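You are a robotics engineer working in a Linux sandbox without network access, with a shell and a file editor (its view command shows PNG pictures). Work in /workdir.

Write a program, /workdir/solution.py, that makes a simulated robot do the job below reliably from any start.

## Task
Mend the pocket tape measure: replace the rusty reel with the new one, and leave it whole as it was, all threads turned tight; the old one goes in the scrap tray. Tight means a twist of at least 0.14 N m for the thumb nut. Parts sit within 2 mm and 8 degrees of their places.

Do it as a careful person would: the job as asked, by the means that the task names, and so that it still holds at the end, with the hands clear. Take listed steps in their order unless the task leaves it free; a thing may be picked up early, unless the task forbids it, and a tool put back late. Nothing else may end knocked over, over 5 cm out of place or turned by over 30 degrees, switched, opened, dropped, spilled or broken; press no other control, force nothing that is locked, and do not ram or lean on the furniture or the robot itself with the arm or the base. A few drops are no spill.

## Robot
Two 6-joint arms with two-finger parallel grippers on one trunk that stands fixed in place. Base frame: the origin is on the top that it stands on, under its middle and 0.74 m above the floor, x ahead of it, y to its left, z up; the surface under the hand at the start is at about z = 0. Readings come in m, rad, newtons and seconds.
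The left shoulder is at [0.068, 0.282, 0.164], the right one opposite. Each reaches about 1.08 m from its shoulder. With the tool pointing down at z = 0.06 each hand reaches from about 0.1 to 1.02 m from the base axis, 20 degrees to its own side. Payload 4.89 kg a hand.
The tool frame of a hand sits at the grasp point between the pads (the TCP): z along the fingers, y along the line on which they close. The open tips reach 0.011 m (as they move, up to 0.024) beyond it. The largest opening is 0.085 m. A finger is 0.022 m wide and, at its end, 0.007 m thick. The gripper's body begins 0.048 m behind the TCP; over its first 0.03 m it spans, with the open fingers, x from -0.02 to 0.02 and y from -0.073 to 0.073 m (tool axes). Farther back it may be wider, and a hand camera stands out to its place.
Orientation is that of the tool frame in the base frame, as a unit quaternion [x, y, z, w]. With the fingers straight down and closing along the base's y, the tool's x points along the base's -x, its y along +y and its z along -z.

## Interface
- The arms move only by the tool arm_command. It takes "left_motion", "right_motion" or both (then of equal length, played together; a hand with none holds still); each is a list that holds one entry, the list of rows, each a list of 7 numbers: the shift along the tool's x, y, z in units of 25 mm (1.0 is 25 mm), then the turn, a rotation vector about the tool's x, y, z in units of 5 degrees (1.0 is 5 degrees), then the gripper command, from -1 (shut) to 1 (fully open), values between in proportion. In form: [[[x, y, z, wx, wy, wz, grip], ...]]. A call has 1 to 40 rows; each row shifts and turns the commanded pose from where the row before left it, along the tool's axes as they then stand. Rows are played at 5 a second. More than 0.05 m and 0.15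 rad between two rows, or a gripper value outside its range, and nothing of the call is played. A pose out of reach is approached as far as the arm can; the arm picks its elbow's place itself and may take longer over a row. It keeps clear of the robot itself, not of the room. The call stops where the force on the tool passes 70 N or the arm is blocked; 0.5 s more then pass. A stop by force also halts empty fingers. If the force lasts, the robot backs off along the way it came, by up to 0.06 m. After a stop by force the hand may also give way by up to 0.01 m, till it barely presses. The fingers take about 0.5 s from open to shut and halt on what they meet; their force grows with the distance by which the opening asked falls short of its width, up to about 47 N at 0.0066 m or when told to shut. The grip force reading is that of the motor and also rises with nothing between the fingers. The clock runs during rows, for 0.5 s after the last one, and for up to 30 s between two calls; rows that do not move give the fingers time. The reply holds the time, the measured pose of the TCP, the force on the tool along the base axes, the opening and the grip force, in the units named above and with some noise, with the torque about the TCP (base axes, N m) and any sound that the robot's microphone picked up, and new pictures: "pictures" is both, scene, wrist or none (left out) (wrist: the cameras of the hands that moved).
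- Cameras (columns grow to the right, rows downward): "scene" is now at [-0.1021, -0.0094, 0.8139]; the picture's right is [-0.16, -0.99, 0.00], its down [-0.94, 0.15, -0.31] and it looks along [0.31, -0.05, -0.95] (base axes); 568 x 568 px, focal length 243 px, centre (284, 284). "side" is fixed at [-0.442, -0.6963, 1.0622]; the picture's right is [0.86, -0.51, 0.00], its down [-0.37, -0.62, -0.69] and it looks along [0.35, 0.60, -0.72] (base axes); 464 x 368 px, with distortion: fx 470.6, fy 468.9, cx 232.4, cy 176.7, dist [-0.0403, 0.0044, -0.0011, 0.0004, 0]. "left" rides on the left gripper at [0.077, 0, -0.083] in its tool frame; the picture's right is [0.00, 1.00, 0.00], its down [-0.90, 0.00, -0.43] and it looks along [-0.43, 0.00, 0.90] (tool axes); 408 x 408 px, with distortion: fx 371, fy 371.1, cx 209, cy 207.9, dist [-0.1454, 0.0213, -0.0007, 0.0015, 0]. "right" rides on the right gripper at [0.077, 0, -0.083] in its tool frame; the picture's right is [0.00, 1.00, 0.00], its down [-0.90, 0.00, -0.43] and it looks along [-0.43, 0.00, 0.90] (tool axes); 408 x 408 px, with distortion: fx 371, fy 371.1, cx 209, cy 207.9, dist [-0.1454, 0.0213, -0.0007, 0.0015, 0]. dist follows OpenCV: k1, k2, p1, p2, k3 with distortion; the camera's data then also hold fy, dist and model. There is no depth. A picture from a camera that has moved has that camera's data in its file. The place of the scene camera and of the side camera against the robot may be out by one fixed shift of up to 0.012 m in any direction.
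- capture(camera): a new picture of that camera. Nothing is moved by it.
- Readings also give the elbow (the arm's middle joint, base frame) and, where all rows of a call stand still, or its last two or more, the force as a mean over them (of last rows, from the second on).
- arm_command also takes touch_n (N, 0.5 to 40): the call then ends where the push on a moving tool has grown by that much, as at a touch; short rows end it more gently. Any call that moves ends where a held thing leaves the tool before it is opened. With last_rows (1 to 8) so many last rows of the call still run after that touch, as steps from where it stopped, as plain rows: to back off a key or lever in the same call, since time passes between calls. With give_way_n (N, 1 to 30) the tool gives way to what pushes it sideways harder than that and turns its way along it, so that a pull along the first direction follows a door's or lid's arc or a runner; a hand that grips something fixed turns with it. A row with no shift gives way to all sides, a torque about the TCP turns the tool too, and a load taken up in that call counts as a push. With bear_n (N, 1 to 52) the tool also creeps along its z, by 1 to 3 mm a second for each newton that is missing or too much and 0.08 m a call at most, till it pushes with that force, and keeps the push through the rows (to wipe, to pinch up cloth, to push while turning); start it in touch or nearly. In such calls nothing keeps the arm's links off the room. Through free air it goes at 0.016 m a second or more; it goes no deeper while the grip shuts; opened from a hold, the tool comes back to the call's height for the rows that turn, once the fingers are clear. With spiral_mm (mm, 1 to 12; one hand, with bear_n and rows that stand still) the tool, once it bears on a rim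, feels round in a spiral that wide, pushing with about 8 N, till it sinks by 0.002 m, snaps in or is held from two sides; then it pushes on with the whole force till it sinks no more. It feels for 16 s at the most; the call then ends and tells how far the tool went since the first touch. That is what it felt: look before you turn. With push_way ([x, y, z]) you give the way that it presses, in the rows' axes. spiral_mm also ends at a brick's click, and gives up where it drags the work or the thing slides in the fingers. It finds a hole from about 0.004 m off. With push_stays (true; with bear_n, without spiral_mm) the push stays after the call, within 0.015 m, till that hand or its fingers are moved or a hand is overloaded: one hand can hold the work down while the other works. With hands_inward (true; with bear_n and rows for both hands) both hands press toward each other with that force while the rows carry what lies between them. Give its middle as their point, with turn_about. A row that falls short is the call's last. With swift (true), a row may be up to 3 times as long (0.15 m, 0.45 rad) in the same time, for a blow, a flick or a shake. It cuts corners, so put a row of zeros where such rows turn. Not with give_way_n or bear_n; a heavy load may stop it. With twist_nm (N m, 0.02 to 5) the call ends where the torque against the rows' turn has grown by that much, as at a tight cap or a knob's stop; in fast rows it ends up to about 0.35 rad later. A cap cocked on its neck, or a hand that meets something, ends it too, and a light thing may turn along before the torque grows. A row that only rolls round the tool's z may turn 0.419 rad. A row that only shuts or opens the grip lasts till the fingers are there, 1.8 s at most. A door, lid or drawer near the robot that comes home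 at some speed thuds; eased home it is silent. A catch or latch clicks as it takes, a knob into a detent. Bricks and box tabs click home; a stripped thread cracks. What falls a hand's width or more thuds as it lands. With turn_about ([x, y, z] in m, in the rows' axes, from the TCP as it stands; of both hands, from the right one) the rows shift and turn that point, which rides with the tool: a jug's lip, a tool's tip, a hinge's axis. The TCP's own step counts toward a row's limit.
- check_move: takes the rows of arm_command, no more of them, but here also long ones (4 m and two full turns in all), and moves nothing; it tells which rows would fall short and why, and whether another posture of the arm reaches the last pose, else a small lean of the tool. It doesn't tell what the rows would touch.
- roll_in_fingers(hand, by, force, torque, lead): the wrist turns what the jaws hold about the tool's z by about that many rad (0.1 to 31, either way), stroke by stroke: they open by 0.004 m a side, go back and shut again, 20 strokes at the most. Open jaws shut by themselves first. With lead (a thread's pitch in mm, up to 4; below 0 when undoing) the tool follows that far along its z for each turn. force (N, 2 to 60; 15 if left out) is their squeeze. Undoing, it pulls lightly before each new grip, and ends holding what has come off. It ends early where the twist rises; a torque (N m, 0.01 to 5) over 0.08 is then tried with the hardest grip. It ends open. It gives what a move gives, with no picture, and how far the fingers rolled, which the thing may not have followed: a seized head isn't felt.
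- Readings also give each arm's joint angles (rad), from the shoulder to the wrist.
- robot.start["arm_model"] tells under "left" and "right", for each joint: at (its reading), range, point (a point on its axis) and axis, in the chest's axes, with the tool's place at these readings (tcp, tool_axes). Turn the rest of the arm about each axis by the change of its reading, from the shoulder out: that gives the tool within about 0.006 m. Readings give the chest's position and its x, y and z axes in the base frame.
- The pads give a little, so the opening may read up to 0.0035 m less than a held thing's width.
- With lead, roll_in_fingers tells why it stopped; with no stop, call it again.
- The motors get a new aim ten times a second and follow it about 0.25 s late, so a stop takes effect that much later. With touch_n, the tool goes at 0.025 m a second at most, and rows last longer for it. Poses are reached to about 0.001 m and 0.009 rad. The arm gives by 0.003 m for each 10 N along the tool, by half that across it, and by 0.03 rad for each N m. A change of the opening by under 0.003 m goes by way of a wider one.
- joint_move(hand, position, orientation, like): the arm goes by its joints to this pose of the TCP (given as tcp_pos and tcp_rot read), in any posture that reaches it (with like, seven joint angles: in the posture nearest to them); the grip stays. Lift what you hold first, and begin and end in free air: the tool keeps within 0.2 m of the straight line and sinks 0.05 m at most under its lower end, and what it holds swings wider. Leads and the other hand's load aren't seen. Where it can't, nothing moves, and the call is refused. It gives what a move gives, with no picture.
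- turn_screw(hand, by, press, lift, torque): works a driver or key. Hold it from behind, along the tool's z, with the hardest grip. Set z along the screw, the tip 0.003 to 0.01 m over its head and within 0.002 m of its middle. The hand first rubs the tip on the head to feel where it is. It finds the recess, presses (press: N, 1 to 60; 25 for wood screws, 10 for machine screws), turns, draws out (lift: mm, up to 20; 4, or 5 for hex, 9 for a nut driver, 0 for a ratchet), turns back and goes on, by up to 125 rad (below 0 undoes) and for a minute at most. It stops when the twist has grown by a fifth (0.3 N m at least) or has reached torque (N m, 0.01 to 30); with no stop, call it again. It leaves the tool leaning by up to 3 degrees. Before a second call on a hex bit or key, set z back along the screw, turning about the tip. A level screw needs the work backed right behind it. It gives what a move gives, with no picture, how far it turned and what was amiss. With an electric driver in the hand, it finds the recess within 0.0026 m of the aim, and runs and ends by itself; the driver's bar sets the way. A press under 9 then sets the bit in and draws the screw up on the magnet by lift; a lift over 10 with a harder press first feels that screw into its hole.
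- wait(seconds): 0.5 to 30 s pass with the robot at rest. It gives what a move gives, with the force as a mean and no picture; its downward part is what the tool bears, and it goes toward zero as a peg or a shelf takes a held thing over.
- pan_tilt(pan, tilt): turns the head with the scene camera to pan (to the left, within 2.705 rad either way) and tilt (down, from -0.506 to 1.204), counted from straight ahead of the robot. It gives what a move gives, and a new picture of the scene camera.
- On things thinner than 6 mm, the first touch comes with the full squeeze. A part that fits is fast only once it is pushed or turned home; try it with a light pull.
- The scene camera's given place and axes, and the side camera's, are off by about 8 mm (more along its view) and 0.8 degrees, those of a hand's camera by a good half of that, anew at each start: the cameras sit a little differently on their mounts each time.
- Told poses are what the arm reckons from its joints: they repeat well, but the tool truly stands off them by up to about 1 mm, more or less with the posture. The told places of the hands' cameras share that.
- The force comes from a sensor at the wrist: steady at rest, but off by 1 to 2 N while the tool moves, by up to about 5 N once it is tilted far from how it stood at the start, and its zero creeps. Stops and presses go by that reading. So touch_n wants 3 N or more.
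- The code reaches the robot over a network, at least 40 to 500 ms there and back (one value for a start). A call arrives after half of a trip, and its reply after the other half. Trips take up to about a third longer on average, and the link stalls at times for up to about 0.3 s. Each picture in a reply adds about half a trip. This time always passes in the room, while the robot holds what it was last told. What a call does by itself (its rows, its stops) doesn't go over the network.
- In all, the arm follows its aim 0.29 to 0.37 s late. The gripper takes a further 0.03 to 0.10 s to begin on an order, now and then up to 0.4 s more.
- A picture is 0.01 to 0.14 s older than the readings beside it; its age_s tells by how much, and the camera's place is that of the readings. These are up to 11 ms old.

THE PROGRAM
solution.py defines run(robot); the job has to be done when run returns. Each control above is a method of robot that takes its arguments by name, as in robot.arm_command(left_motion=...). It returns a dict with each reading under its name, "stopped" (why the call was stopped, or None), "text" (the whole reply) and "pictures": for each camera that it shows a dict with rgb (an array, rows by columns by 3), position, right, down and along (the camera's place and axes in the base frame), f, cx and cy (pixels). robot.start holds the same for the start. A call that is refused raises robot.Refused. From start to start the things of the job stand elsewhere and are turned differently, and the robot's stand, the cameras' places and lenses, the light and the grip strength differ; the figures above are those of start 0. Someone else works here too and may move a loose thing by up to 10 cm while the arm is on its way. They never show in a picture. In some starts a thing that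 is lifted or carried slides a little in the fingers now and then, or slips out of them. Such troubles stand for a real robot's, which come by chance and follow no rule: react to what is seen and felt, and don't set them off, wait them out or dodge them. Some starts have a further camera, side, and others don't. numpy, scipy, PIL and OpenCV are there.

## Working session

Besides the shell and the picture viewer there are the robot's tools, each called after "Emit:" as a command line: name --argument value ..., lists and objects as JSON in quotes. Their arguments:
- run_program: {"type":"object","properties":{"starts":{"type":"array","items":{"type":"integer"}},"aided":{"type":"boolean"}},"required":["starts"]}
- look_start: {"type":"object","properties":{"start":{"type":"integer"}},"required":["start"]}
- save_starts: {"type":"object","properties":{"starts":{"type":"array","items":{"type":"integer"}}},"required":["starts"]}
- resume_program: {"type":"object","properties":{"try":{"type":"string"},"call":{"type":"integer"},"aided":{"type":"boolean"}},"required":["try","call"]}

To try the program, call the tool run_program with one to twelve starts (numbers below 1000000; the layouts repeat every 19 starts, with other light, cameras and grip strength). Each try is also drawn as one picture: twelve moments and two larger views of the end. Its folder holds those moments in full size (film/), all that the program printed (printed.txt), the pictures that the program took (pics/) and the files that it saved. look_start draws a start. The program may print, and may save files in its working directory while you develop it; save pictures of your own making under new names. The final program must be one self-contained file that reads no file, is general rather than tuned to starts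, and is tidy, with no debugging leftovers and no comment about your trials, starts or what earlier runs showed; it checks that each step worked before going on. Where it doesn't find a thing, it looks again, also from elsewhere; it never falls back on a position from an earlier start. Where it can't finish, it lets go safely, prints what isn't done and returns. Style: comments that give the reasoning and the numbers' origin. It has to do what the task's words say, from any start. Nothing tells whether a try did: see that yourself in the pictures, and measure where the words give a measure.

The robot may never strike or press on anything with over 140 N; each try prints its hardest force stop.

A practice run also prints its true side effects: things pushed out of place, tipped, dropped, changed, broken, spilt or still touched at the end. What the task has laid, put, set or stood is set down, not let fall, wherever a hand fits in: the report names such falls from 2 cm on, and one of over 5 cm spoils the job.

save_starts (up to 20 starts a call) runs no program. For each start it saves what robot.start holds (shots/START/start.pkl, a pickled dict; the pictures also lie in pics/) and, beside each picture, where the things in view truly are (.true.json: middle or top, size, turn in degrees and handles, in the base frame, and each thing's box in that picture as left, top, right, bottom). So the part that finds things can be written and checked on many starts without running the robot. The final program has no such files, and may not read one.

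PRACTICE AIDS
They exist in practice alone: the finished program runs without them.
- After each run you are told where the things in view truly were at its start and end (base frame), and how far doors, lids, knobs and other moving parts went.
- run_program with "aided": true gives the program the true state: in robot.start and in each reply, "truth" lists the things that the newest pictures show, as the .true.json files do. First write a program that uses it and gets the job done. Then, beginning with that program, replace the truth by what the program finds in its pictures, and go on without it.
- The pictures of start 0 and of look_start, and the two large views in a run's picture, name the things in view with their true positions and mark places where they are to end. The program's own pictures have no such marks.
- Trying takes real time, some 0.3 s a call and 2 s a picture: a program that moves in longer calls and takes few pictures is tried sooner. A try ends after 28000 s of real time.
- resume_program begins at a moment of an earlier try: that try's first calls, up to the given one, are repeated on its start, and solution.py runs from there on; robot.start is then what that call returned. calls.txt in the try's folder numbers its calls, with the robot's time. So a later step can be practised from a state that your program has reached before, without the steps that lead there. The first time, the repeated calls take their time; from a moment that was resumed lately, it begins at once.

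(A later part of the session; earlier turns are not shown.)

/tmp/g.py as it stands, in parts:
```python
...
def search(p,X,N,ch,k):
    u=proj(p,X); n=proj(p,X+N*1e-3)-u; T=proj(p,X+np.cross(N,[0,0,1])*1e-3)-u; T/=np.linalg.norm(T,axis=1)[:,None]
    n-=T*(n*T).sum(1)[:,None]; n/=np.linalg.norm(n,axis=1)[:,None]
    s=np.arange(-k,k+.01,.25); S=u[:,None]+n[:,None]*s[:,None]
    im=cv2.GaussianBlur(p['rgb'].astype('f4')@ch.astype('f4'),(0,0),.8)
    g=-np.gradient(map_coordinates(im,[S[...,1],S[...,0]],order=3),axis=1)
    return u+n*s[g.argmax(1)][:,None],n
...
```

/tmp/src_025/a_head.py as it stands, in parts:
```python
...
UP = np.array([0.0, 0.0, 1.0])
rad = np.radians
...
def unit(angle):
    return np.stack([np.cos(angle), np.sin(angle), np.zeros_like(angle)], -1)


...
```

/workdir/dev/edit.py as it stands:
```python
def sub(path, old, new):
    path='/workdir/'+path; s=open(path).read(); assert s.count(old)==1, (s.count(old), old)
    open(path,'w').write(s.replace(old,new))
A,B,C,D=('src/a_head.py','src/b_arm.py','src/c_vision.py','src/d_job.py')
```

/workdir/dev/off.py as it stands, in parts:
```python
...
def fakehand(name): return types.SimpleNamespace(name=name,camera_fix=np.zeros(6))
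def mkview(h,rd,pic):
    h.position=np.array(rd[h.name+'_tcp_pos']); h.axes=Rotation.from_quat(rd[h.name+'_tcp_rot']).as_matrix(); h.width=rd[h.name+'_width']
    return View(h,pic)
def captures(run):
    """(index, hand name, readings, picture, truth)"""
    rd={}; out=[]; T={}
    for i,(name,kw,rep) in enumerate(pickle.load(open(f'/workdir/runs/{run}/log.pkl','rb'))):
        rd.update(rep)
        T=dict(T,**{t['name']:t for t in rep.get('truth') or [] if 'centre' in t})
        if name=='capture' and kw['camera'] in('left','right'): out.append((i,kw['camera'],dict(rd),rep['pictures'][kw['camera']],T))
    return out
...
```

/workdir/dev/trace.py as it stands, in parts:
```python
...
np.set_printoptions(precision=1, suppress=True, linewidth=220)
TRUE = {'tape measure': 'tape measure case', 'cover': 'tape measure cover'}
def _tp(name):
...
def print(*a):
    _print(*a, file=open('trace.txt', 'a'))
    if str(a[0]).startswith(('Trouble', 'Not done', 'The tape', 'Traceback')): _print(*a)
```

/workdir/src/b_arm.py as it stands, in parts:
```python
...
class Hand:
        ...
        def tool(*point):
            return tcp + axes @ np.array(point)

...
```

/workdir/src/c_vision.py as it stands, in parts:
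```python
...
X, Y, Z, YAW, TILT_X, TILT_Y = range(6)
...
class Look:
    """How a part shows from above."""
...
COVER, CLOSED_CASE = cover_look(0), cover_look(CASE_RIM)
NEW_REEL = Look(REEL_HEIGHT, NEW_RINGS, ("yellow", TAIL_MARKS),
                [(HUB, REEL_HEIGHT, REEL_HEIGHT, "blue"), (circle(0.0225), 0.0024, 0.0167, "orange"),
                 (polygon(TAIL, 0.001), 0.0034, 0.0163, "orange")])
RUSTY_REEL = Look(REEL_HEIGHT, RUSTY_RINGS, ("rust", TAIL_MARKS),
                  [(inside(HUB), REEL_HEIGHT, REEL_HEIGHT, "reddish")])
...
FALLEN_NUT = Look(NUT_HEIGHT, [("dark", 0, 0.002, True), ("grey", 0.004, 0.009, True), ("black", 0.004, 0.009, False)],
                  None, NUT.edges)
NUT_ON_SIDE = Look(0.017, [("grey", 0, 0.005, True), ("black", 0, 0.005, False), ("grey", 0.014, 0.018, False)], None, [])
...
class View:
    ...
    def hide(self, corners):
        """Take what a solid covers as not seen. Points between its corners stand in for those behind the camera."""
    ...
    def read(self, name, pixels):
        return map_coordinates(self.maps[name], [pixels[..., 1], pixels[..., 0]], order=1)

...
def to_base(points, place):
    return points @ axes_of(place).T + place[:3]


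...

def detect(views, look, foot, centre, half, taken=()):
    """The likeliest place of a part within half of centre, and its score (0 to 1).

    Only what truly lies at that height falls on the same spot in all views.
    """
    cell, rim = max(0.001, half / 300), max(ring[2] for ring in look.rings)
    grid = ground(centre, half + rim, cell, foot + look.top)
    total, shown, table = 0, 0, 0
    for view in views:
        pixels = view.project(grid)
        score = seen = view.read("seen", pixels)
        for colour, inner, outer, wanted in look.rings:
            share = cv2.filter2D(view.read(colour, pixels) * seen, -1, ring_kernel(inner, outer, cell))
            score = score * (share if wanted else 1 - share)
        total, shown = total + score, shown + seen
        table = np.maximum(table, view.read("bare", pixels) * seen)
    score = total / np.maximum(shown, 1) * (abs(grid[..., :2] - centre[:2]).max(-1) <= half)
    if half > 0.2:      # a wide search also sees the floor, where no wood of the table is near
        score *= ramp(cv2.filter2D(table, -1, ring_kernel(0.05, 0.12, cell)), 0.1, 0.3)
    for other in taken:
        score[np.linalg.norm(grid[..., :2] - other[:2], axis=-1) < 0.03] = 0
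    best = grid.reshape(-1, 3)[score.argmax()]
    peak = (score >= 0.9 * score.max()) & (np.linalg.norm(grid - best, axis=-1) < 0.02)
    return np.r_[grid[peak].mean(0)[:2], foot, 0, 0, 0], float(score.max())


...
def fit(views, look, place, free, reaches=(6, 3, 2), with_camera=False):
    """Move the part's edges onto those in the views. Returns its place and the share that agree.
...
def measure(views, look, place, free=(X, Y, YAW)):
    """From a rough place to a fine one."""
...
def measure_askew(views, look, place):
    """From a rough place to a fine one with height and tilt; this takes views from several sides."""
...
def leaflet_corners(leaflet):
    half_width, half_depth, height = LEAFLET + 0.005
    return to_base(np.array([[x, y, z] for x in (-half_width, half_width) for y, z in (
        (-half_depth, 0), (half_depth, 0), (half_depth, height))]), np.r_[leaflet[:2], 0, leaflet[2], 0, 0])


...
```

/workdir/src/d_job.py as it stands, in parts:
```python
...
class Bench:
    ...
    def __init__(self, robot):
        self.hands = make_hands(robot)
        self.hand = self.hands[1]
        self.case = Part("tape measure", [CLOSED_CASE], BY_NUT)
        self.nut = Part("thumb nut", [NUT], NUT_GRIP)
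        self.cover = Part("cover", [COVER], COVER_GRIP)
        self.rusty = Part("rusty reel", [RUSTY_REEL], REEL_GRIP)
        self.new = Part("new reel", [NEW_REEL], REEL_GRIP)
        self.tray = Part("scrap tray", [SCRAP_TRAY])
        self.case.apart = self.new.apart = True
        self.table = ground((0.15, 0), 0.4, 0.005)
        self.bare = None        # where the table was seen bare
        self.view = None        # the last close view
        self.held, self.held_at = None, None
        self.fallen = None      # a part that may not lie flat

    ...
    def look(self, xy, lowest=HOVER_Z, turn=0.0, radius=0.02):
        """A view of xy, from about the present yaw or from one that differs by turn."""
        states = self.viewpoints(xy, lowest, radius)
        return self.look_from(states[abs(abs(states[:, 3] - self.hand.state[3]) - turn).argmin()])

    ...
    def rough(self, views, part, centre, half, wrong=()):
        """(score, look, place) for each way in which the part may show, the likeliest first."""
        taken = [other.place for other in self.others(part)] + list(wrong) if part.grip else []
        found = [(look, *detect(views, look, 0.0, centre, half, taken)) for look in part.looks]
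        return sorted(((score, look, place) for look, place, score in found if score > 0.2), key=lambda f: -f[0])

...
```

View /tmp/m.png

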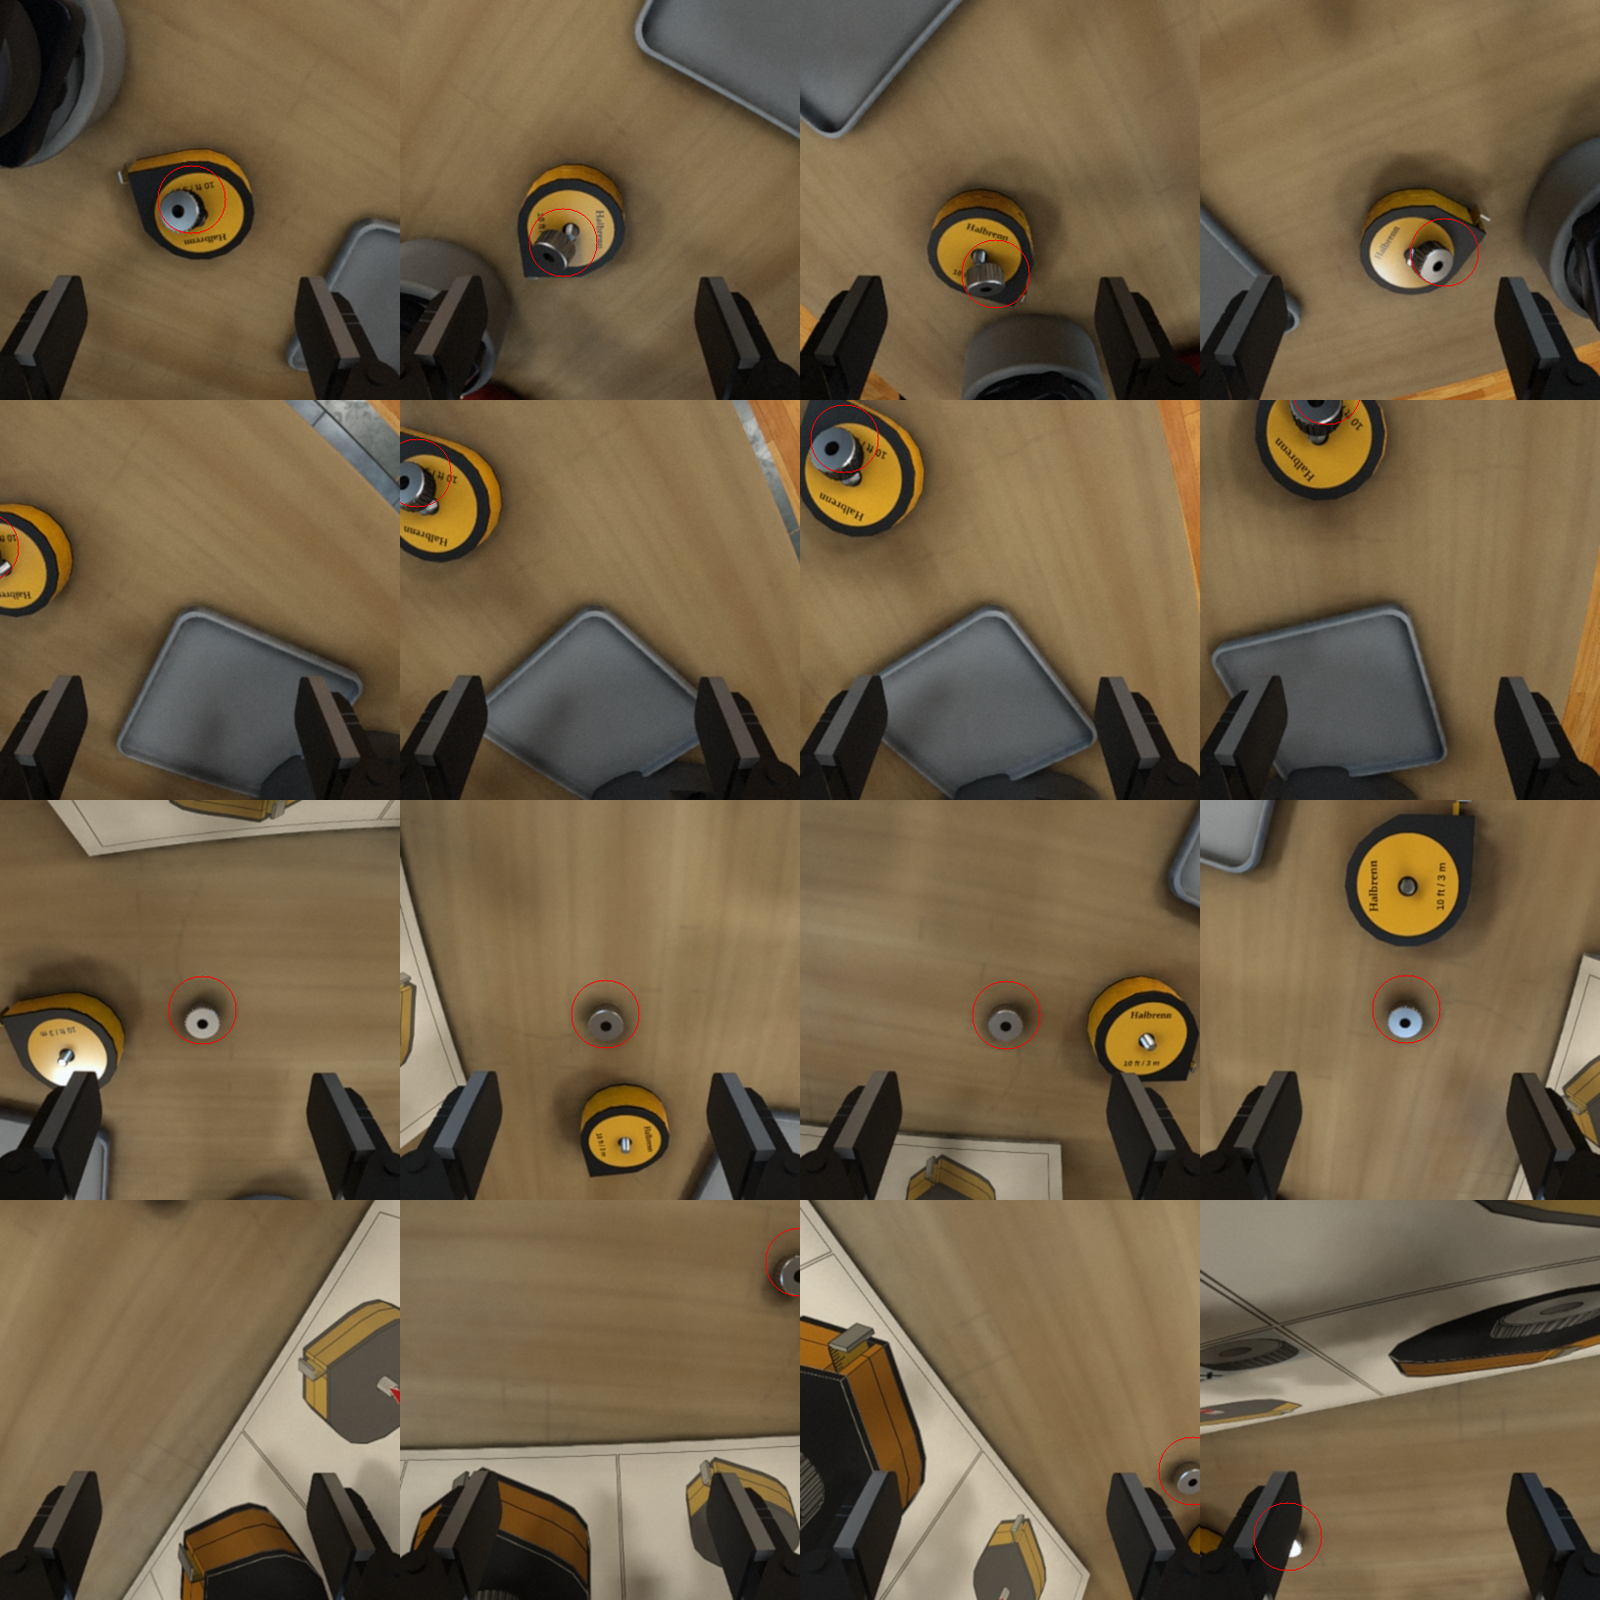

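```bash
cd /workdir && cat > dev/mkrounds.py <<'E'
"""Collect look_round view sets from logs into dev/rounds.pkl"""
import re,sys
exec(open('/workdir/dev/off.py').read())
NAMES={'thumb nut':'thumb nut','cover':'tape measure cover','rusty reel':'rusty reel','new reel':'new reel','tape measure':'tape measure case'}
out=[]
for run in sorted(glob.glob('/workdir/runs/02[6-9]_*')+glob.glob('/workdir/runs/03*_*')):
    try: lines=open(run+'/trace.txt').read().split('\n')
    except: continue
    if not any('round ' in l.lower() for l in lines): continue
    caps={c[0]:c for c in captures(run.split('/')[-1])}; idx=sorted(caps); fix={}; seen={}
    for l in lines:
        m=re.search(r'calib (\w+) [\d.]+ \[(.*)\]',l)
        if m: fix[m.group(1)]=np.array(m.group(2).split(),float)/1000
        m=re.search(r'#(\d+)\] (round|ROUND MISS) (thumb nut|cover|rusty reel|new reel|tape measure)',l)
        if not m: continue
        k=idx.index(int(m.group(1)))
        for e in (k-4,k):
            g=[caps[i] for i in idx[e-3:e+1]]
            zs=[c[2][c[1]+'_tcp_pos'][2] for c in g]
            if len(g)<4 or np.ptp(zs)>.004 or zs[0]<.1 or len({c[1] for c in g})>1 or g[0][1] not in fix: continue
            T=g[-1][4]; t=T.get(NAMES[m.group(3)])
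            h=fakehand(g[0][1]); h.camera_fix=fix[h.name]
            V=[mkview(h,c[2],c[3]) for c in g]
            A=np.zeros((2,2));b=np.zeros(2)
            for v in V:
                o=v.tcp[:2]; d=v.tool[:2,0]; P=np.eye(2)-np.outer(d,d); A+=P; b+=P@o
            centre=np.linalg.solve(A,b)
            key=(m.group(3),tuple(np.round(centre/.02)),tuple(t['centre']),h.name)
            seen[key]=seen.get(key,0)+1
            if seen[key]>1: continue
            out.append(dict(run=run[-11:],n=g[-1][0],part=m.group(3),hand=h.name,fix=h.camera_fix,caps=[(c[2],c[3]) for c in g],centre=centre,T=T,t=t))
for o in out: o['caps']=[({k:v for k,v in rd.items() if k.startswith(('left','right'))},p) for rd,p in o['caps']]
pickle.dump(out,open('/workdir/dev/rounds.pkl','wb'))
for o in out: print(o['run'],o['n'],o['part'],'d%.0f'%(1000*np.linalg.norm(o['centre']-o['t']['centre'][:2])),'z',o['t']['centre'][2],'tilt',o['t']['tilt'],end=' | ')
E
python3 dev/mkrounds.py
```

```text
026_start19 245 rusty reel d8 z 0.018 tilt 20 | 026_start19 272 rusty reel d1114 z -0.731 tilt 180 | 026_start19 307 rusty reel d1355 z -0.731 tilt 180 | 026_start19 315 rusty reel d1114 z -0.731 tilt 180 | 026_start19 352 rusty reel d1402 z -0.731 tilt 180 | 026_start22 41 tape measure d3 z 0.017 tilt 0 | 026_start22 209 cover d19 z 0.021 tilt 30 | 026_start22 227 cover d10 z 0.021 tilt 30 | 026_start22 252 cover d121 z 0.021 tilt 30 | 026_start22 260 cover d10 z 0.021 tilt 30 | 026_start22 280 cover d2 z 0.007 tilt 0 | 026_start22 303 rusty reel d36 z 0.013 tilt 0 | 026_start22 374 thumb nut d2 z 0.031 tilt 0 | 026_start22 396 thumb nut d1 z 0.006 tilt 0 | 026_start22 421 thumb nut d48 z 0.006 tilt 180 | 026_start22 429 thumb nut d1 z 0.006 tilt 180 | 026_start23 134 cover d3 z 0.02 tilt 26 | 026_start23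 154 cover d2 z 0.007 tilt 0 | 026_start23 224 new reel d22 z 0.019 tilt 22 | 026_start23 244 new reel d8 z 0.009 tilt 0 | 026_start23 265 new reel d20 z 0.015 tilt 21 | 026_start23 285 new reel d7 z 0.009 tilt 0 | 026_start23 322 cover d18 z 0.02 tilt 27 | 026_start23 342 cover d2 z 0.007 tilt 0 | 026_start23 386 thumb nut d34 z 0.009 tilt 90 | 026_start23 399 thumb nut d2 z 0.009 tilt 90 | 026_start26 129 thumb nut d1 z 0.006 tilt 0 | 026_start26 166 rusty reel d42 z 0.013 tilt 0 | 026_start26 205 new reel d25 z 0.015 tilt 15 | 026_start26 225 new reel d9 z 0.009 tilt 0 | 026_start26 264 cover d16 z 0.02 tilt 29 | 026_start26 284 cover d2 z 0.007 tilt 0 | 026_start26 307 cover d3 z 0.023 tilt 23 | 026_start26 326 cover d7 z 0.007 tilt 0 | 026_start26 388 thumb nut d22 z 0.035 tilt 29 | 026_start26 396 thumb nut d116 z 0.035 tilt 29 | 026_start26 421 thumb nut d122 z 0.035 tilt 29 | 026_start26 429 thumb nut d158 z 0.035 tilt 29 | 026_start28 189 cover d9 z 0.02 tilt 28 | 026_start28 209 cover d2 z 0.007 tilt 0 | 026_start28 232 cover d4 z 0.019 tilt 27 | 026_start28 252 cover d1 z 0.007 tilt 0 | 026_start28 293 thumb nut d19 z 0.009 tilt 90 | 026_start28 315 thumb nut d3 z 0.006 tilt 0 | 026_start28 340 thumb nut d14 z 0.031 tilt 0 | 026_start28 362 thumb nut d1 z 0.006 tilt 0 | 026_start30 43 tape measure d1 z 0.017 tilt 0 | 026_start30 206 cover d2 z 0.023 tilt 18 | 026_start30 226 cover d1 z 0.007 tilt 0 | 026_start30 264 rusty reel d38 z 0.009 tilt 0 | 026_start30 347 rusty reel d21 z 0.013 tilt 0 | 026_start30 421 cover d22 z 0.021 tilt 30 | 026_start30 439 cover d11 z 0.021 tilt 30 | 026_start30 459 cover d1 z 0.007 tilt 0 | 026_start30 502 thumb nut d26 z 0.006 tilt 180 | 026_start30 553 thumb nut d1 z 0.006 tilt 180 | 026_start30 561 thumb nut d131 z 0.006 tilt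 180 | 026_start30 587 thumb nut d199 z 0.006 tilt 180 | 026_start30 595 thumb nut d76 z 0.006 tilt 180 | 026_start30 605 thumb nut d175 z 0.006 tilt 180 | 026_start30 613 thumb nut d274 z 0.006 tilt 180 | 026_start30 646 thumb nut d385 z 0.006 tilt 180 | 026_start30 654 thumb nut d285 z 0.006 tilt 180 | 026_start30 673 thumb nut d433 z 0.006 tilt 180 | 026_start30 681 thumb nut d456 z 0.006 tilt 180 | 026_start30 694 thumb nut d460 z 0.006 tilt 180 | 026_start30 702 thumb nut d435 z 0.006 tilt 180 | 026_start30 728 thumb nut d475 z 0.006 tilt 180 | 026_start30 741 thumb nut d428 z 0.006 tilt 180 | 026_start30 751 thumb nut d439 z 0.006 tilt 180 | 026_start30 759 thumb nut d466 z 0.006 tilt 180 | 026_start30 827 thumb nut d414 z 0.006 tilt 180 | 026_start30 835 thumb nut d2 z 0.006 tilt 180 | 026_start30 843 thumb nut d118 z 0.006 tilt 180 | 026_start30 853 thumb nut d460 z 0.006 tilt 180 | 026_start30 911 thumb nut d419 z 0.006 tilt 180 | 026_start30 921 thumb nut d499 z 0.006 tilt 180 | 026_start31 171 new reel d13 z 0.023 tilt 31 | 026_start31 191 new reel d8 z 0.009 tilt 0 | 026_start31 214 new reel d29 z 0.017 tilt 21 | 026_start31 234 new reel d8 z 0.009 tilt 0 | 026_start31 299 cover d6 z 0.02 tilt 26 | 026_start31 319 cover d1 z 0.007 tilt 0 | 026_start31 360 thumb nut d7 z 0.031 tilt 0 | 026_start31 382 thumb nut d0 z 0.006 tilt 0 | 026_start32 46 tape measure d1 z 0.017 tilt 0 | 026_start32 214 thumb nut d1 z 0.031 tilt 0 | 026_start32 236 thumb nut d1 z 0.006 tilt 0 | 026_start32 310 rusty reel d32 z 0.013 tilt 0 | 026_start32 389 thumb nut d23 z 0.035 tilt 31 | 026_start32 397 thumb nut d102 z 0.035 tilt 31 | 026_start32 405 thumb nut d22 z 0.035 tilt 31 | 026_start33 135 cover d4 z 0.02 tilt 27 | 026_start33 155 cover d3 z 0.007 tilt 0 | 026_start33 252 cover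 d4 z 0.02 tilt 27 | 026_start33 272 cover d3 z 0.007 tilt 0 | 026_start33 311 thumb nut d8 z 0.009 tilt 90 | 026_start33 319 thumb nut d137 z 0.009 tilt 90 | 026_start33 345 thumb nut d5 z 0.009 tilt 90 | 026_start33 367 thumb nut d6 z 0.006 tilt 0 | 026_start34 135 cover d32 z 0.02 tilt 29 | 026_start34 153 cover d13 z 0.02 tilt 29 | 026_start34 163 cover d19 z 0.02 tilt 29 | 026_start34 245 cover d68 z 0.02 tilt 29 | 026_start34 364 cover d68 z 0.02 tilt 29 | 026_start35 41 tape measure d6 z 0.017 tilt 0 | 026_start35 294 new reel d8 z 0.019 tilt 24 | 026_start35 314 new reel d5 z 0.009 tilt 0 | 026_start35 335 new reel d4 z 0.029 tilt 56 | 026_start35 355 new reel d5 z 0.009 tilt 0 | 026_start36 298 cover d8 z 0.021 tilt 31 | 026_start36 318 cover d3 z 0.007 tilt 0 | 026_start36 361 thumb nut d1 z 0.031 tilt 0 | 026_start36 383 thumb nut d1 z 0.006 tilt 0 | 026_start36 408 thumb nut d3 z 0.031 tilt 0 | 026_start36 430 thumb nut d1 z 0.006 tilt 0 | 026_start36 719 tape measure d1 z 0.017 tilt 0 | 
```

```bash
cd /workdir && cat > /tmp/bench0.py <<'E'
exec(open('/workdir/dev/off.py').read())
R=pickle.load(open('/workdir/dev/rounds.pkl','rb'))
def views(o):
    h=fakehand(o['hand']); h.camera_fix=o['fix']; V=[mkview(h,rd,p) for rd,p in o['caps']]
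    t=o['T'].get('pocket tape measure leaflet')
    if t:
        for v in V: v.hide(leaflet_corners(np.r_[t['centre'][:2],rad(t['yaw'])]))
    return V
E
cp /tmp/bench0.py dev/bench0.py
sed -i 's/^src=.*/src="".join(open(f"\/workdir\/src\/{f}").read() for f in ("a_head.py","b_arm.py","c_vision.py"))/' dev/off.py
python3 - <<'E'
exec(open('/workdir/dev/edit.py').read())
sub(C,'''def detect(views, look, foot, centre, half, taken=()):
    """The likeliest place of a part within half of centre, and its score (0 to 1).

    Only what truly lies at that height falls on the same spot in all views.
    """''','''def detect(views, look, foot, centre, half, taken=(), witnesses=1):
    """The likeliest place of a part within half of centre, and its score (0 to 1).

    Only what truly lies at that height falls on the same spot in all views. A spot that fewer
    views show than there should be witnesses scores less.
    """''')
sub(C,'np.maximum(shown, 1)','np.maximum(shown, witnesses)')
E
cat > /tmp/b1.py <<'E'
exec(open('/workdir/dev/bench0.py').read())
LK={'F':FALLEN_NUT,'S':NUT_ON_SIDE,
 'B':Look(0.009,[("grey",0,0.006,True),("grey",0.015,0.019,False)],None,[]),
 'H':Look(0.011,[("black",0,0.002,True),("grey",0.004,0.008,True),("grey",0.016,0.02,False)],None,[])}
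for o in R:
    if o['part']!='thumb nut': continue
    V=views(o); c=np.array(o['t']['centre']); d=np.linalg.norm(o['centre']-c[:2])
    s='%s %d d%.0f z%.0f t%d'%(o['run'],o['n'],d*1000,c[2]*1000,o['t']['tilt'])
    for k,l in LK.items():
        F=[detect(V,l,f,o['centre'],.1,[c],3) for f in np.arange(0,.04,.004)]; pf,sf=max(F,key=lambda f:f[1])
        G=[detect(V,l,f,c,.008,[],3) for f in np.arange(0,.04,.004)]; pg,sg=max(G,key=lambda f:f[1])
        s+=' | %s %s f%.2f@%.0f'%(k,'%.2f %s'%(sg,np.round((pg[:3]+[0,0,.0055]-c)*1000).astype(int)) if d<.06 else '',sf,pf[2]*1000)
    print(s)
E
python3 /tmp/b1.py
```

```text
026_start22 374 d2 z31 t0 | F 0.68 [ 0  0 -2] f0.18@8 | S 0.42 [ 2 -1 -5] f0.22@4 | B 0.77 [ 3 -2 -2] f0.45@0 | H 0.74 [ 1  0 -2] f0.28@20
026_start22 396 d1 z6 t0 | F 0.73 [ 1  0 -1] f0.23@12 | S 0.58 [ 0 -1  3] f0.48@12 | B 0.93 [0 0 3] f0.86@16 | H 0.81 [ 0 -1 -1] f0.81@16
026_start22 421 d48 z6 t180 | F 0.55 [ 1  0 -1] f0.24@16 | S 0.45 [ 1 -1  3] f0.48@12 | B 0.91 [ 0  0 -1] f0.83@16 | H 0.78 [ 0  0 -1] f0.79@12
026_start22 429 d1 z6 t180 | F 0.75 [ 1  0 -1] f0.24@12 | S 0.57 [ 1  1 -1] f0.47@12 | B 0.90 [ 0  0 -1] f0.87@16 | H 0.66 [ 1  0 -1] f0.80@16
026_start23 386 d34 z9 t90 | F 0.14 [-1  5 -3] f0.24@12 | S 0.94 [ 0 -2 -3] f0.47@12 | B 0.94 [ 0 -2  5] f0.86@16 | H 0.14 [-1  5 -3] f0.84@12
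026_start23 399 d2 z9 t90 | F 0.15 [ 3 -6 -3] f0.24@12 | S 0.94 [-1 -2 -3] f0.48@8 | B 0.94 [-1 -2  5] f0.87@16 | H 0.12 [ 1 -3 -3] f0.84@12
026_start26 129 d1 z6 t0 | F 0.70 [ 0  0 -1] f0.41@0 | S 0.53 [-1  2 -1] f0.49@12 | B 0.88 [-1  0 -1] f0.86@16 | H 0.66 [ 1  1 -1] f0.78@12
026_start26 388 d22 z35 t29 | F 0.48 [-1 -2 -2] f0.43@0 | S 0.40 [ -3   3 -10] f0.34@0 | B 0.74 [ 1 -1  2] f0.61@0 | H 0.71 [ 0 -3 -2] f0.56@0
026_start26 396 d116 z35 t29 | F  f0.40@0 | S  f0.27@0 | B  f0.58@0 | H  f0.54@0
026_start26 421 d122 z35 t29 | F  f0.42@0 | S  f0.33@24 | B  f0.57@0 | H  f0.54@0
026_start26 429 d158 z35 t29 | F  f0.19@36 | S  f0.24@36 | B  f0.35@24 | H  f0.25@36
026_start28 293 d19 z9 t90 | F 0.36 [-1 -6  5] f0.26@12 | S 0.71 [0 1 1] f0.51@12 | B 0.89 [0 0 5] f0.87@16 | H 0.46 [-2 -7  9] f0.82@16
026_start28 315 d3 z6 t0 | F 0.86 [ 0  0 -1] f0.35@0 | S 0.64 [0 1 3] f0.45@36 | B 0.90 [ 0  0 -1] f0.56@0 | H 0.67 [ 0  1 -1] f0.34@36
026_start28 340 d14 z31 t0 | F 0.98 [-1  0 -2] f0.26@12 | S 0.70 [ -2   0 -18] f0.35@8 | B 0.90 [-1  0 -2] f0.86@16 | H 0.88 [-1  0 -2] f0.81@16
026_start28 362 d1 z6 t0 | F 0.87 [ 0  1 -1] f0.23@16 | S 0.65 [0 1 3] f0.44@12 | B 0.90 [-1  1 -1] f0.56@24 | H 0.61 [ 0  1 -1] f0.35@24
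026_start30 502 d26 z6 t180 | F 0.85 [-1  0 -1] f0.34@0 | S 0.58 [-1  0  3] f0.52@12 | B 0.82 [ 0  0 -1] f0.78@16 | H 0.58 [ 0  0 -1] f0.73@12
026_start30 553 d1 z6 t180 | F 0.80 [ 0  0 -1] f0.26@0 | S 0.59 [ 0 -1 -1] f0.52@8 | B 0.89 [-1 -1 -1] f0.78@20 | H 0.61 [ 0  1 -1] f0.58@20
026_start30 561 d131 z6 t180 | F  f0.12@32 | S  f0.17@20 | B  f0.23@28 | H  f0.15@32
026_start30 587 d199 z6 t180 | F  f0.43@0 | S  f0.36@0 | B  f0.61@0 | H  f0.58@0
026_start30 595 d76 z6 t180 | F  f0.35@0 | S  f0.53@12 | B  f0.89@16 | H  f0.75@12
026_start30 605 d175 z6 t180 | F  f0.42@0 | S  f0.41@0 | B  f0.75@16 | H  f0.71@12
026_start30 613 d274 z6 t180 | F  f0.43@0 | S  f0.29@20 | B  f0.58@0 | H  f0.52@0
026_start30 646 d385 z6 t180 | F  f0.00@32 | S  f0.08@0 | B  f0.08@0 | H  f0.00@8
026_start30 654 d285 z6 t180 | F  f0.00@8 | S  f0.25@36 | B  f0.26@0 | H  f0.00@8
026_start30 673 d433 z6 t180 | F  f0.00@8 | S  f0.00@28 | B  f0.00@4 | H  f0.00@8
026_start30 681 d456 z6 t180 | F  f0.00@0 | S  f0.00@0 | B  f0.00@0 | H  f0.00@0
026_start30 694 d460 z6 t180 | F  f0.04@36 | S  f0.08@36 | B  f0.10@36 | H  f0.04@36
026_start30 702 d435 z6 t180 | F  f0.05@36 | S  f0.19@0 | B  f0.21@0 | H  f0.07@36
026_start30 728 d475 z6 t180 | F  f0.00@36 | S  f0.07@36 | B  f0.00@36 | H  f0.00@36
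026_start30 741 d428 z6 t180 | F  f0.00@20 | S  f0.15@0 | B  f0.16@0 | H  f0.00@28
026_start30 751 d439 z6 t180 | F  f0.11@0 | S  f0.20@0 | B  f0.28@0 | H  f0.18@0
026_start30 759 d466 z6 t180 | F  f0.04@36 | S  f0.08@36 | B  f0.10@36 | H  f0.05@36
026_start30 827 d414 z6 t180 | F  f0.00@0 | S  f0.08@0 | B  f0.08@0 | H  f0.00@0
026_start30 835 d2 z6 t180 | F 0.80 [ 0  0 -1] f0.22@0 | S 0.63 [ 0 -1 -1] f0.54@12 | B 0.86 [ 0 -1 -1] f0.89@16 | H 0.48 [0 0 3] f0.74@12
026_start30 843 d118 z6 t180 | F  f0.43@0 | S  f0.52@8 | B  f0.64@16 | H  f0.54@12
026_start30 853 d460 z6 t180 | F  f0.00@0 | S  f0.18@36 | B  f0.18@36 | H  f0.00@0
026_start30 911 d419 z6 t180 | F  f0.00@4 | S  f0.13@0 | B  f0.14@0 | H  f0.00@32
026_start30 921 d499 z6 t180 | F  f0.01@36 | S  f0.10@32 | B  f0.08@36 | H  f0.00@36
026_start31 360 d7 z31 t0 | F 0.81 [ 0  0 -2] f0.27@12 | S 0.53 [-1  0 -5] f0.37@0 | B 0.86 [ 0  0 -2] f0.86@16 | H 0.84 [-1  1 -2] f0.81@16
026_start31 382 d0 z6 t0 | F 0.84 [ 0  0 -1] f0.50@0 | S 0.63 [0 0 3] f0.48@0 | B 0.87 [ 0 -1 -1] f0.62@16 | H 0.54 [-1  1 -1] f0.46@0
026_start32 214 d1 z31 t0 | F 0.85 [ 0  0 -2] f0.47@0 | S 0.48 [ 2  0 -5] f0.36@0 | B 0.79 [ 3  1 -2] f0.66@0 | H 0.73 [ 0  0 -2] f0.63@0
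026_start32 236 d1 z6 t0 | F 0.77 [ 0  0 -1] f0.91@8 | S 0.63 [1 0 3] f0.75@0 | B 0.90 [ 1 -1 -1] f0.99@8 | H 0.58 [-1  0 -1] f0.98@8
026_start32 389 d23 z35 t31 | F 0.63 [ 4 -1 -2] f0.32@0 | S 0.55 [ 0 -1 -2] f0.39@20 | B 0.75 [1 0 6] f0.53@0 | H 0.54 [ 3 -1 -2] f0.42@8
026_start32 397 d102 z35 t31 | F  f0.19@28 | S  f0.19@0 | B  f0.64@24 | H  f0.53@20
026_start32 405 d22 z35 t31 | F 0.65 [ 4 -1 -2] f0.33@0 | S 0.55 [ 0 -1 -2] f0.41@28 | B 0.76 [1 0 6] f0.54@0 | H 0.53 [ 3 -1 -2] f0.41@8
026_start33 311 d8 z9 t90 | F 0.35 [-1 -7  5] f0.35@0 | S 0.77 [-3  1 -3] f0.51@12 | B 0.86 [-2  0  5] f0.87@16 | H 0.39 [-2 -8  9] f0.83@12
026_start33 319 d137 z9 t90 | F  f0.24@16 | S  f0.43@4 | B  f0.87@12 | H  f0.82@12
026_start33 345 d5 z9 t90 | F 0.34 [-1 -7  5] f0.36@0 | S 0.76 [-3  1 -3] f0.51@12 | B 0.85 [-2  0  5] f0.86@16 | H 0.35 [-2 -8  9] f0.83@12
026_start33 367 d6 z6 t0 | F 0.96 [-1  1 -1] f0.35@0 | S 0.70 [-2  0 -1] f0.49@32 | B 0.87 [-1  0 -1] f0.56@0 | H 0.57 [ 0  1 -1] f0.34@0
026_start36 361 d1 z31 t0 | F 0.81 [ 0 -1 -2] f0.18@0 | S 0.44 [ 2  0 -5] f0.38@24 | B 0.76 [ 4 -4 -5] f0.47@24 | H 0.70 [ 0 -1 -2] f0.23@12
026_start36 383 d1 z6 t0 | F 0.79 [ 0  0 -1] f0.25@12 | S 0.63 [0 0 3] f0.43@12 | B 0.89 [ 0 -1 -1] f0.87@16 | H 0.55 [ 0  1 -1] f0.84@12
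026_start36 408 d3 z31 t0 | F 0.81 [ 0 -1 -2] f0.32@0 | S 0.54 [ 3  2 -5] f0.44@36 | B 0.83 [ 0 -1 -2] f0.84@16 | H 0.81 [ 0 -1 -2] f0.82@12
026_start36 430 d1 z6 t0 | F 0.79 [ 0  0 -1] f0.23@16 | S 0.61 [1 0 3] f0.35@8 | B 0.88 [ 0 -1 -1] f0.88@16 | H 0.51 [ 0  1 -1] f0.85@12
```

```bash
cd /workdir && nproc && cat > /tmp/b2.py <<'E'
exec(open('/workdir/dev/bench0.py').read())
from multiprocessing import Pool
TILTS = np.r_[[[0, 0]], 0.45 * unit(rad(np.arange(0.0, 360, 60)))[:, :2]]
def ma(views, look, rough):
    if look is NUT_ON_SIDE: return measure_askew(views,look,rough)
    top = to_base(look.top * UP, rough); fits=[]
    for tilt in TILTS:
        place = np.r_[rough[:4], tilt]
        place[:3] += top - to_base(look.top * UP, place)
        fits.append(fit(views, look.main_edge if look.marks else look, place, (X, Y, Z, TILT_X, TILT_Y), (10, 8, 6, 4, 3, 2)))
    place, _ = max(fits, key=lambda f: f[1])
    return measure(views, look, place, range(6))
LOOKS={'thumb nut':[FALLEN_NUT,NUT_ON_SIDE],'cover':[COVER],'new reel':[NEW_REEL],'rusty reel':[RUSTY_REEL],'tape measure':[CLOSED_CASE]}
OFF={'cover':[.0013,0,.007],'new reel':[.0078,-.0031,.009],'rusty reel':[.0078,-.0031,.009],'tape measure':[.0013,0,.017],'thumb nut':[0,0,.0055]}
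def one(o):
    V=views(o); c=np.array(o['t']['centre']); d=np.linalg.norm(o['centre']-c[:2]); t0=time.time()
    if d>.3: return ''
    s='%s %d %s d%.0f z%.0f t%d'%(o['run'][4:],o['n'],o['part'][:5],d*1000,c[2]*1000,o['t']['tilt'])
    taken=[np.array(o['T'][n]['centre']) for n in ('new reel','rusty reel') if o['part']=='thumb nut' and n in o['T'] and np.linalg.norm(np.subtract(o['T'][n]['centre'],o['T']['tape measure case']['centre']))>.03]
    for l in LOOKS[o['part']]:
        p,sc=max([detect(V,l,f,o['centre'],.1,taken,3) for f in np.arange(0,.04,.004)],key=lambda f:f[1])
        q,ag=ma(V,l,p)
        e=to_base(np.array(OFF[o['part']]),q)-c
        s+=' | sc%.2f z%.0f ag%.2f t%.0f e%s'%(sc,p[2]*1000,ag,np.degrees(np.linalg.norm(q[4:])),np.round(e*1000).astype(int))
    return s+' %.1fs'%(time.time()-t0)
with Pool(4) as P:
    for s in P.map(one,R):
        if s: print(s)
E
OMP_NUM_THREADS=1 python3 /tmp/b2.py | sort -k3,3 -s | awk '!($3!="thumb" && $0 ~ / t0 \|/ && $0 ~ /ag(0.[7-9]|1.0)/)'
```

```text
2
start22 209 cover d19 z21 t30 | sc0.52 z0 ag0.94 t30 e[0 0 0] 5.0s
start22 227 cover d10 z21 t30 | sc0.49 z12 ag0.95 t30 e[0 0 0] 3.9s
start22 252 cover d121 z21 t30 | sc0.09 z0 ag0.32 t30 e[ -3   7 -12] 5.5s
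start22 260 cover d10 z21 t30 | sc0.55 z16 ag0.82 t30 e[-1 -2 -1] 3.8s
start23 134 cover d3 z20 t26 | sc0.57 z12 ag0.96 t27 e[-1  1  0] 3.3s
start23 322 cover d18 z20 t27 | sc0.45 z16 ag0.98 t28 e[ 1 -1  0] 3.4s
start26 264 cover d16 z20 t29 | sc0.42 z16 ag0.90 t28 e[ 0  0 -1] 3.3s
start26 307 cover d3 z23 t23 | sc0.54 z16 ag0.98 t23 e[ 0  0 -1] 3.1s
start28 189 cover d9 z20 t28 | sc0.43 z16 ag0.98 t28 e[-1  0  0] 3.0s
start28 232 cover d4 z19 t27 | sc0.56 z12 ag0.95 t27 e[0 1 0] 3.4s
start30 206 cover d2 z23 t18 | sc0.75 z16 ag0.95 t19 e[ 0  0 -1] 3.2s
start30 421 cover d22 z21 t30 | sc0.36 z4 ag0.92 t30 e[-1  0  0] 4.4s
start30 439 cover d11 z21 t30 | sc0.44 z4 ag0.97 t30 e[-1  0  0] 3.6s
start31 299 cover d6 z20 t26 | sc0.58 z12 ag0.98 t26 e[ 0  0 -1] 3.2s
start33 135 cover d4 z20 t27 | sc0.53 z12 ag0.95 t27 e[-1  0  0] 3.3s
start33 252 cover d4 z20 t27 | sc0.54 z12 ag0.98 t27 e[-1  0 -1] 3.2s
start34 135 cover d32 z20 t29 | sc0.48 z0 ag0.98 t29 e[1 1 0] 4.6s
start34 153 cover d13 z20 t29 | sc0.45 z12 ag0.21 t3 e[ 5  2 -5] 4.0s
start34 163 cover d19 z20 t29 | sc0.45 z8 ag0.22 t4 e[ 7  2 -2] 2.7s
start34 245 cover d68 z20 t29 | sc0.41 z16 ag0.79 t29 e[0 1 2] 1.6s
start34 364 cover d68 z20 t29 | sc0.42 z16 ag0.77 t29 e[0 1 1] 3.6s
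start36 298 cover d8 z21 t31 | sc0.44 z20 ag0.97 t31 e[ 0 -1  0] 3.4s
start23 224 new r d22 z19 t22 | sc0.78 z4 ag0.73 t21 e[ 1 -2 -1] 4.0s
start23 265 new r d20 z15 t21 | sc0.80 z4 ag0.69 t20 e[ 1 -1 -1] 3.9s
start26 205 new r d25 z15 t15 | sc0.89 z4 ag0.69 t13 e[-1  0 -1] 4.1s
start26 225 new r d9 z9 t0 | sc0.98 z0 ag0.68 t1 e[ 0  0 -1] 4.3s
start31 171 new r d13 z23 t31 | sc0.60 z8 ag0.75 t28 e[ 0 -1 -1] 3.9s
start31 214 new r d29 z17 t21 | sc0.78 z4 ag0.72 t20 e[ 0 -1 -1] 4.0s
start35 294 new r d8 z19 t24 | sc0.77 z8 ag0.79 t22 e[ 0 -1  0] 3.9s
start35 335 new r d4 z29 t56 | sc0.32 z8 ag0.71 t53 e[-2 -2 -1] 5.1s
start19 245 rusty d8 z18 t20 | sc0.85 z4 ag1.00 t19 e[-1  0  0] 3.4s
start32 46 tape  d1 z17 t0 | sc0.76 z0 ag0.67 t0 e[ 0 -1  0] 4.0s
start22 374 thumb d2 z31 t0 | sc0.69 z24 ag0.71 t2 e[0 0 0] | sc0.42 z20 ag0.14 t0 e[ 2 -1 -5] 4.6s
start22 396 thumb d1 z6 t0 | sc0.73 z0 ag0.82 t1 e[ 0  0 -1] | sc0.58 z4 ag0.45 t0 e[ 0 -1  3] 4.6s
start22 421 thumb d48 z6 t180 | sc0.55 z0 ag0.80 t2 e[ 0  0 -1] | sc0.48 z12 ag0.26 t0 e[ 69 -20  11] 4.5s
start22 429 thumb d1 z6 t180 | sc0.75 z0 ag0.85 t1 e[ 0  0 -1] | sc0.56 z0 ag0.07 t0 e[ 1  1 -1] 4.2s
start23 386 thumb d34 z9 t90 | sc0.24 z12 ag0.21 t22 e[29 26 13] | sc0.94 z0 ag0.84 t0 e[ 0 -2 -3] 6.0s
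start23 399 thumb d2 z9 t90 | sc0.24 z12 ag0.21 t22 e[29 25 12] | sc0.94 z0 ag0.82 t0 e[-1 -2 -3] 6.4s
start26 129 thumb d1 z6 t0 | sc0.69 z0 ag0.89 t1 e[ 0  0 -2] | sc0.53 z4 ag0.41 t0 e[-1  2  3] 5.1s
start26 388 thumb d22 z35 t29 | sc0.47 z28 ag0.68 t24 e[ 0  0 -1] | sc0.39 z24 ag0.66 t0 e[-3  3 -6] 5.1s
start26 396 thumb d116 z35 t29 | sc0.40 z0 ag0.50 t46 e[-34 114 -34] | sc0.27 z0 ag0.87 t0 e[-33 106 -30] 5.6s
start26 421 thumb d122 z35 t29 | sc0.42 z0 ag0.35 t66 e[-27 116 -24] | sc0.33 z24 ag0.71 t0 e[ 45 186  -6] 5.8s
start26 429 thumb d158 z35 t29 | sc0.19 z36 ag0.30 t75 e[-36 123   2] | sc0.24 z36 ag0.70 t0 e[-42 122   6] 5.2s
start28 293 thumb d19 z9 t90 | sc0.36 z8 ag0.29 t21 e[-2 -5  7] | sc0.71 z4 ag0.79 t0 e[-1  1  1] 5.9s
start28 315 thumb d3 z6 t0 | sc0.85 z0 ag0.82 t1 e[ 0  0 -1] | sc0.64 z4 ag0.07 t0 e[0 1 4] 4.5s
start28 340 thumb d14 z31 t0 | sc0.98 z24 ag0.78 t0 e[-1  0 -1] | sc0.70 z20 ag0.13 t0 e[-2 -1 -5] 4.6s
start28 362 thumb d1 z6 t0 | sc0.86 z0 ag0.84 t1 e[ 0  1 -1] | sc0.65 z4 ag0.08 t0 e[0 1 3] 4.8s
start30 502 thumb d26 z6 t180 | sc0.84 z0 ag0.88 t0 e[ 0  0 -1] | sc0.58 z4 ag0.10 t0 e[-1  0  3] 4.5s
start30 553 thumb d1 z6 t180 | sc0.81 z0 ag0.84 t1 e[-1  0 -1] | sc0.60 z4 ag0.06 t0 e[0 0 3] 4.5s
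start30 561 thumb d131 z6 t180 | sc0.32 z0 ag0.87 t9 e[0 0 0] | sc0.50 z0 ag0.49 t0 e[  1 -11  -1] 5.3s
start30 587 thumb d199 z6 t180 | sc0.43 z0 ag0.34 t45 e[-210   98    3] | sc0.36 z0 ag0.61 t0 e[-79 175  -1] 5.8s
start30 595 thumb d76 z6 t180 | sc0.72 z0 ag0.80 t3 e[ 0 -1 -1] | sc0.55 z0 ag0.04 t0 e[-5 -1 -1] 4.7s
start30 605 thumb d175 z6 t180 | sc0.42 z0 ag0.40 t59 e[-104   76    2] | sc0.41 z0 ag0.40 t0 e[-79 184  -1] 6.3s
start30 613 thumb d274 z6 t180 | sc0.43 z0 ag0.34 t56 e[-192  200    5] | sc0.29 z20 ag0.67 t0 e[-162  100   20] 6.5s
start30 654 thumb d285 z6 t180 | sc0.00 z8 ag0.00 t0 e[ 123 -334    8] | sc0.25 z36 ag0.81 t0 e[  95 -319   36] 2.9s
start30 835 thumb d2 z6 t180 | sc0.80 z0 ag0.85 t0 e[ 0 -1 -2] | sc0.62 z0 ag0.03 t0 e[ 0 -1 -1] 4.1s
start30 843 thumb d118 z6 t180 | sc0.87 z0 ag0.95 t3 e[ 0  0 -1] | sc0.68 z0 ag0.09 t0 e[-4  4 -1] 4.0s
start31 360 thumb d7 z31 t0 | sc0.81 z24 ag0.71 t1 e[-1  0 -1] | sc0.53 z20 ag0.06 t0 e[-1  0 -6] 4.9s
start31 382 thumb d0 z6 t0 | sc0.85 z0 ag0.81 t0 e[ 0  0 -2] | sc0.63 z4 ag0.11 t0 e[0 0 3] 4.9s
start32 214 thumb d1 z31 t0 | sc0.85 z24 ag0.63 t3 e[ 0  0 -1] | sc0.48 z20 ag0.11 t0 e[ 2  0 -5] 5.5s
start32 236 thumb d1 z6 t0 | sc0.76 z0 ag0.62 t1 e[ 0  0 -2] | sc0.63 z4 ag0.31 t0 e[1 1 3] 5.5s
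start32 389 thumb d23 z35 t31 | sc0.62 z28 ag0.74 t27 e[ 1  0 -1] | sc0.55 z28 ag0.46 t0 e[-1 -1 -2] 4.6s
start32 397 thumb d102 z35 t31 | sc0.66 z28 ag0.76 t30 e[1 1 0] | sc0.55 z24 ag0.20 t0 e[-1 -1 -6] 4.7s
start32 405 thumb d22 z35 t31 | sc0.65 z28 ag0.77 t27 e[ 1  0 -1] | sc0.56 z28 ag0.46 t0 e[-1 -1 -2] 5.0s
start33 311 thumb d8 z9 t90 | sc0.36 z8 ag0.26 t19 e[-1 -6  9] | sc0.77 z0 ag0.86 t0 e[-2  1 -4] 6.6s
start33 319 thumb d137 z9 t90 | sc0.24 z16 ag0.20 t28 e[ -4 -64  12] | sc0.43 z4 ag0.24 t0 e[ -3 -35   1] 6.2s
start33 345 thumb d5 z9 t90 | sc0.36 z0 ag0.37 t49 e[-76  47   1] | sc0.76 z0 ag0.92 t0 e[-3  1 -3] 5.8s
start33 367 thumb d6 z6 t0 | sc0.97 z0 ag0.86 t1 e[-1  0 -2] | sc0.70 z0 ag0.05 t0 e[-2  0 -1] 4.8s
start36 361 thumb d1 z31 t0 | sc0.81 z24 ag0.76 t1 e[ 0 -1 -1] | sc0.44 z20 ag0.10 t0 e[ 1  0 -5] 4.9s
start36 383 thumb d1 z6 t0 | sc0.78 z0 ag0.83 t2 e[ 0 -1 -1] | sc0.62 z4 ag0.35 t0 e[0 0 3] 3.0s
start36 408 thumb d3 z31 t0 | sc0.81 z24 ag0.81 t1 e[ 0 -1 -1] | sc0.54 z20 ag0.30 t0 e[ 3  2 -5] 2.2s
start36 430 thumb d1 z6 t0 | sc0.80 z0 ag0.85 t1 e[ 0  0 -2] | sc0.61 z4 ag0.45 t0 e[1 0 3] 2.2s
```

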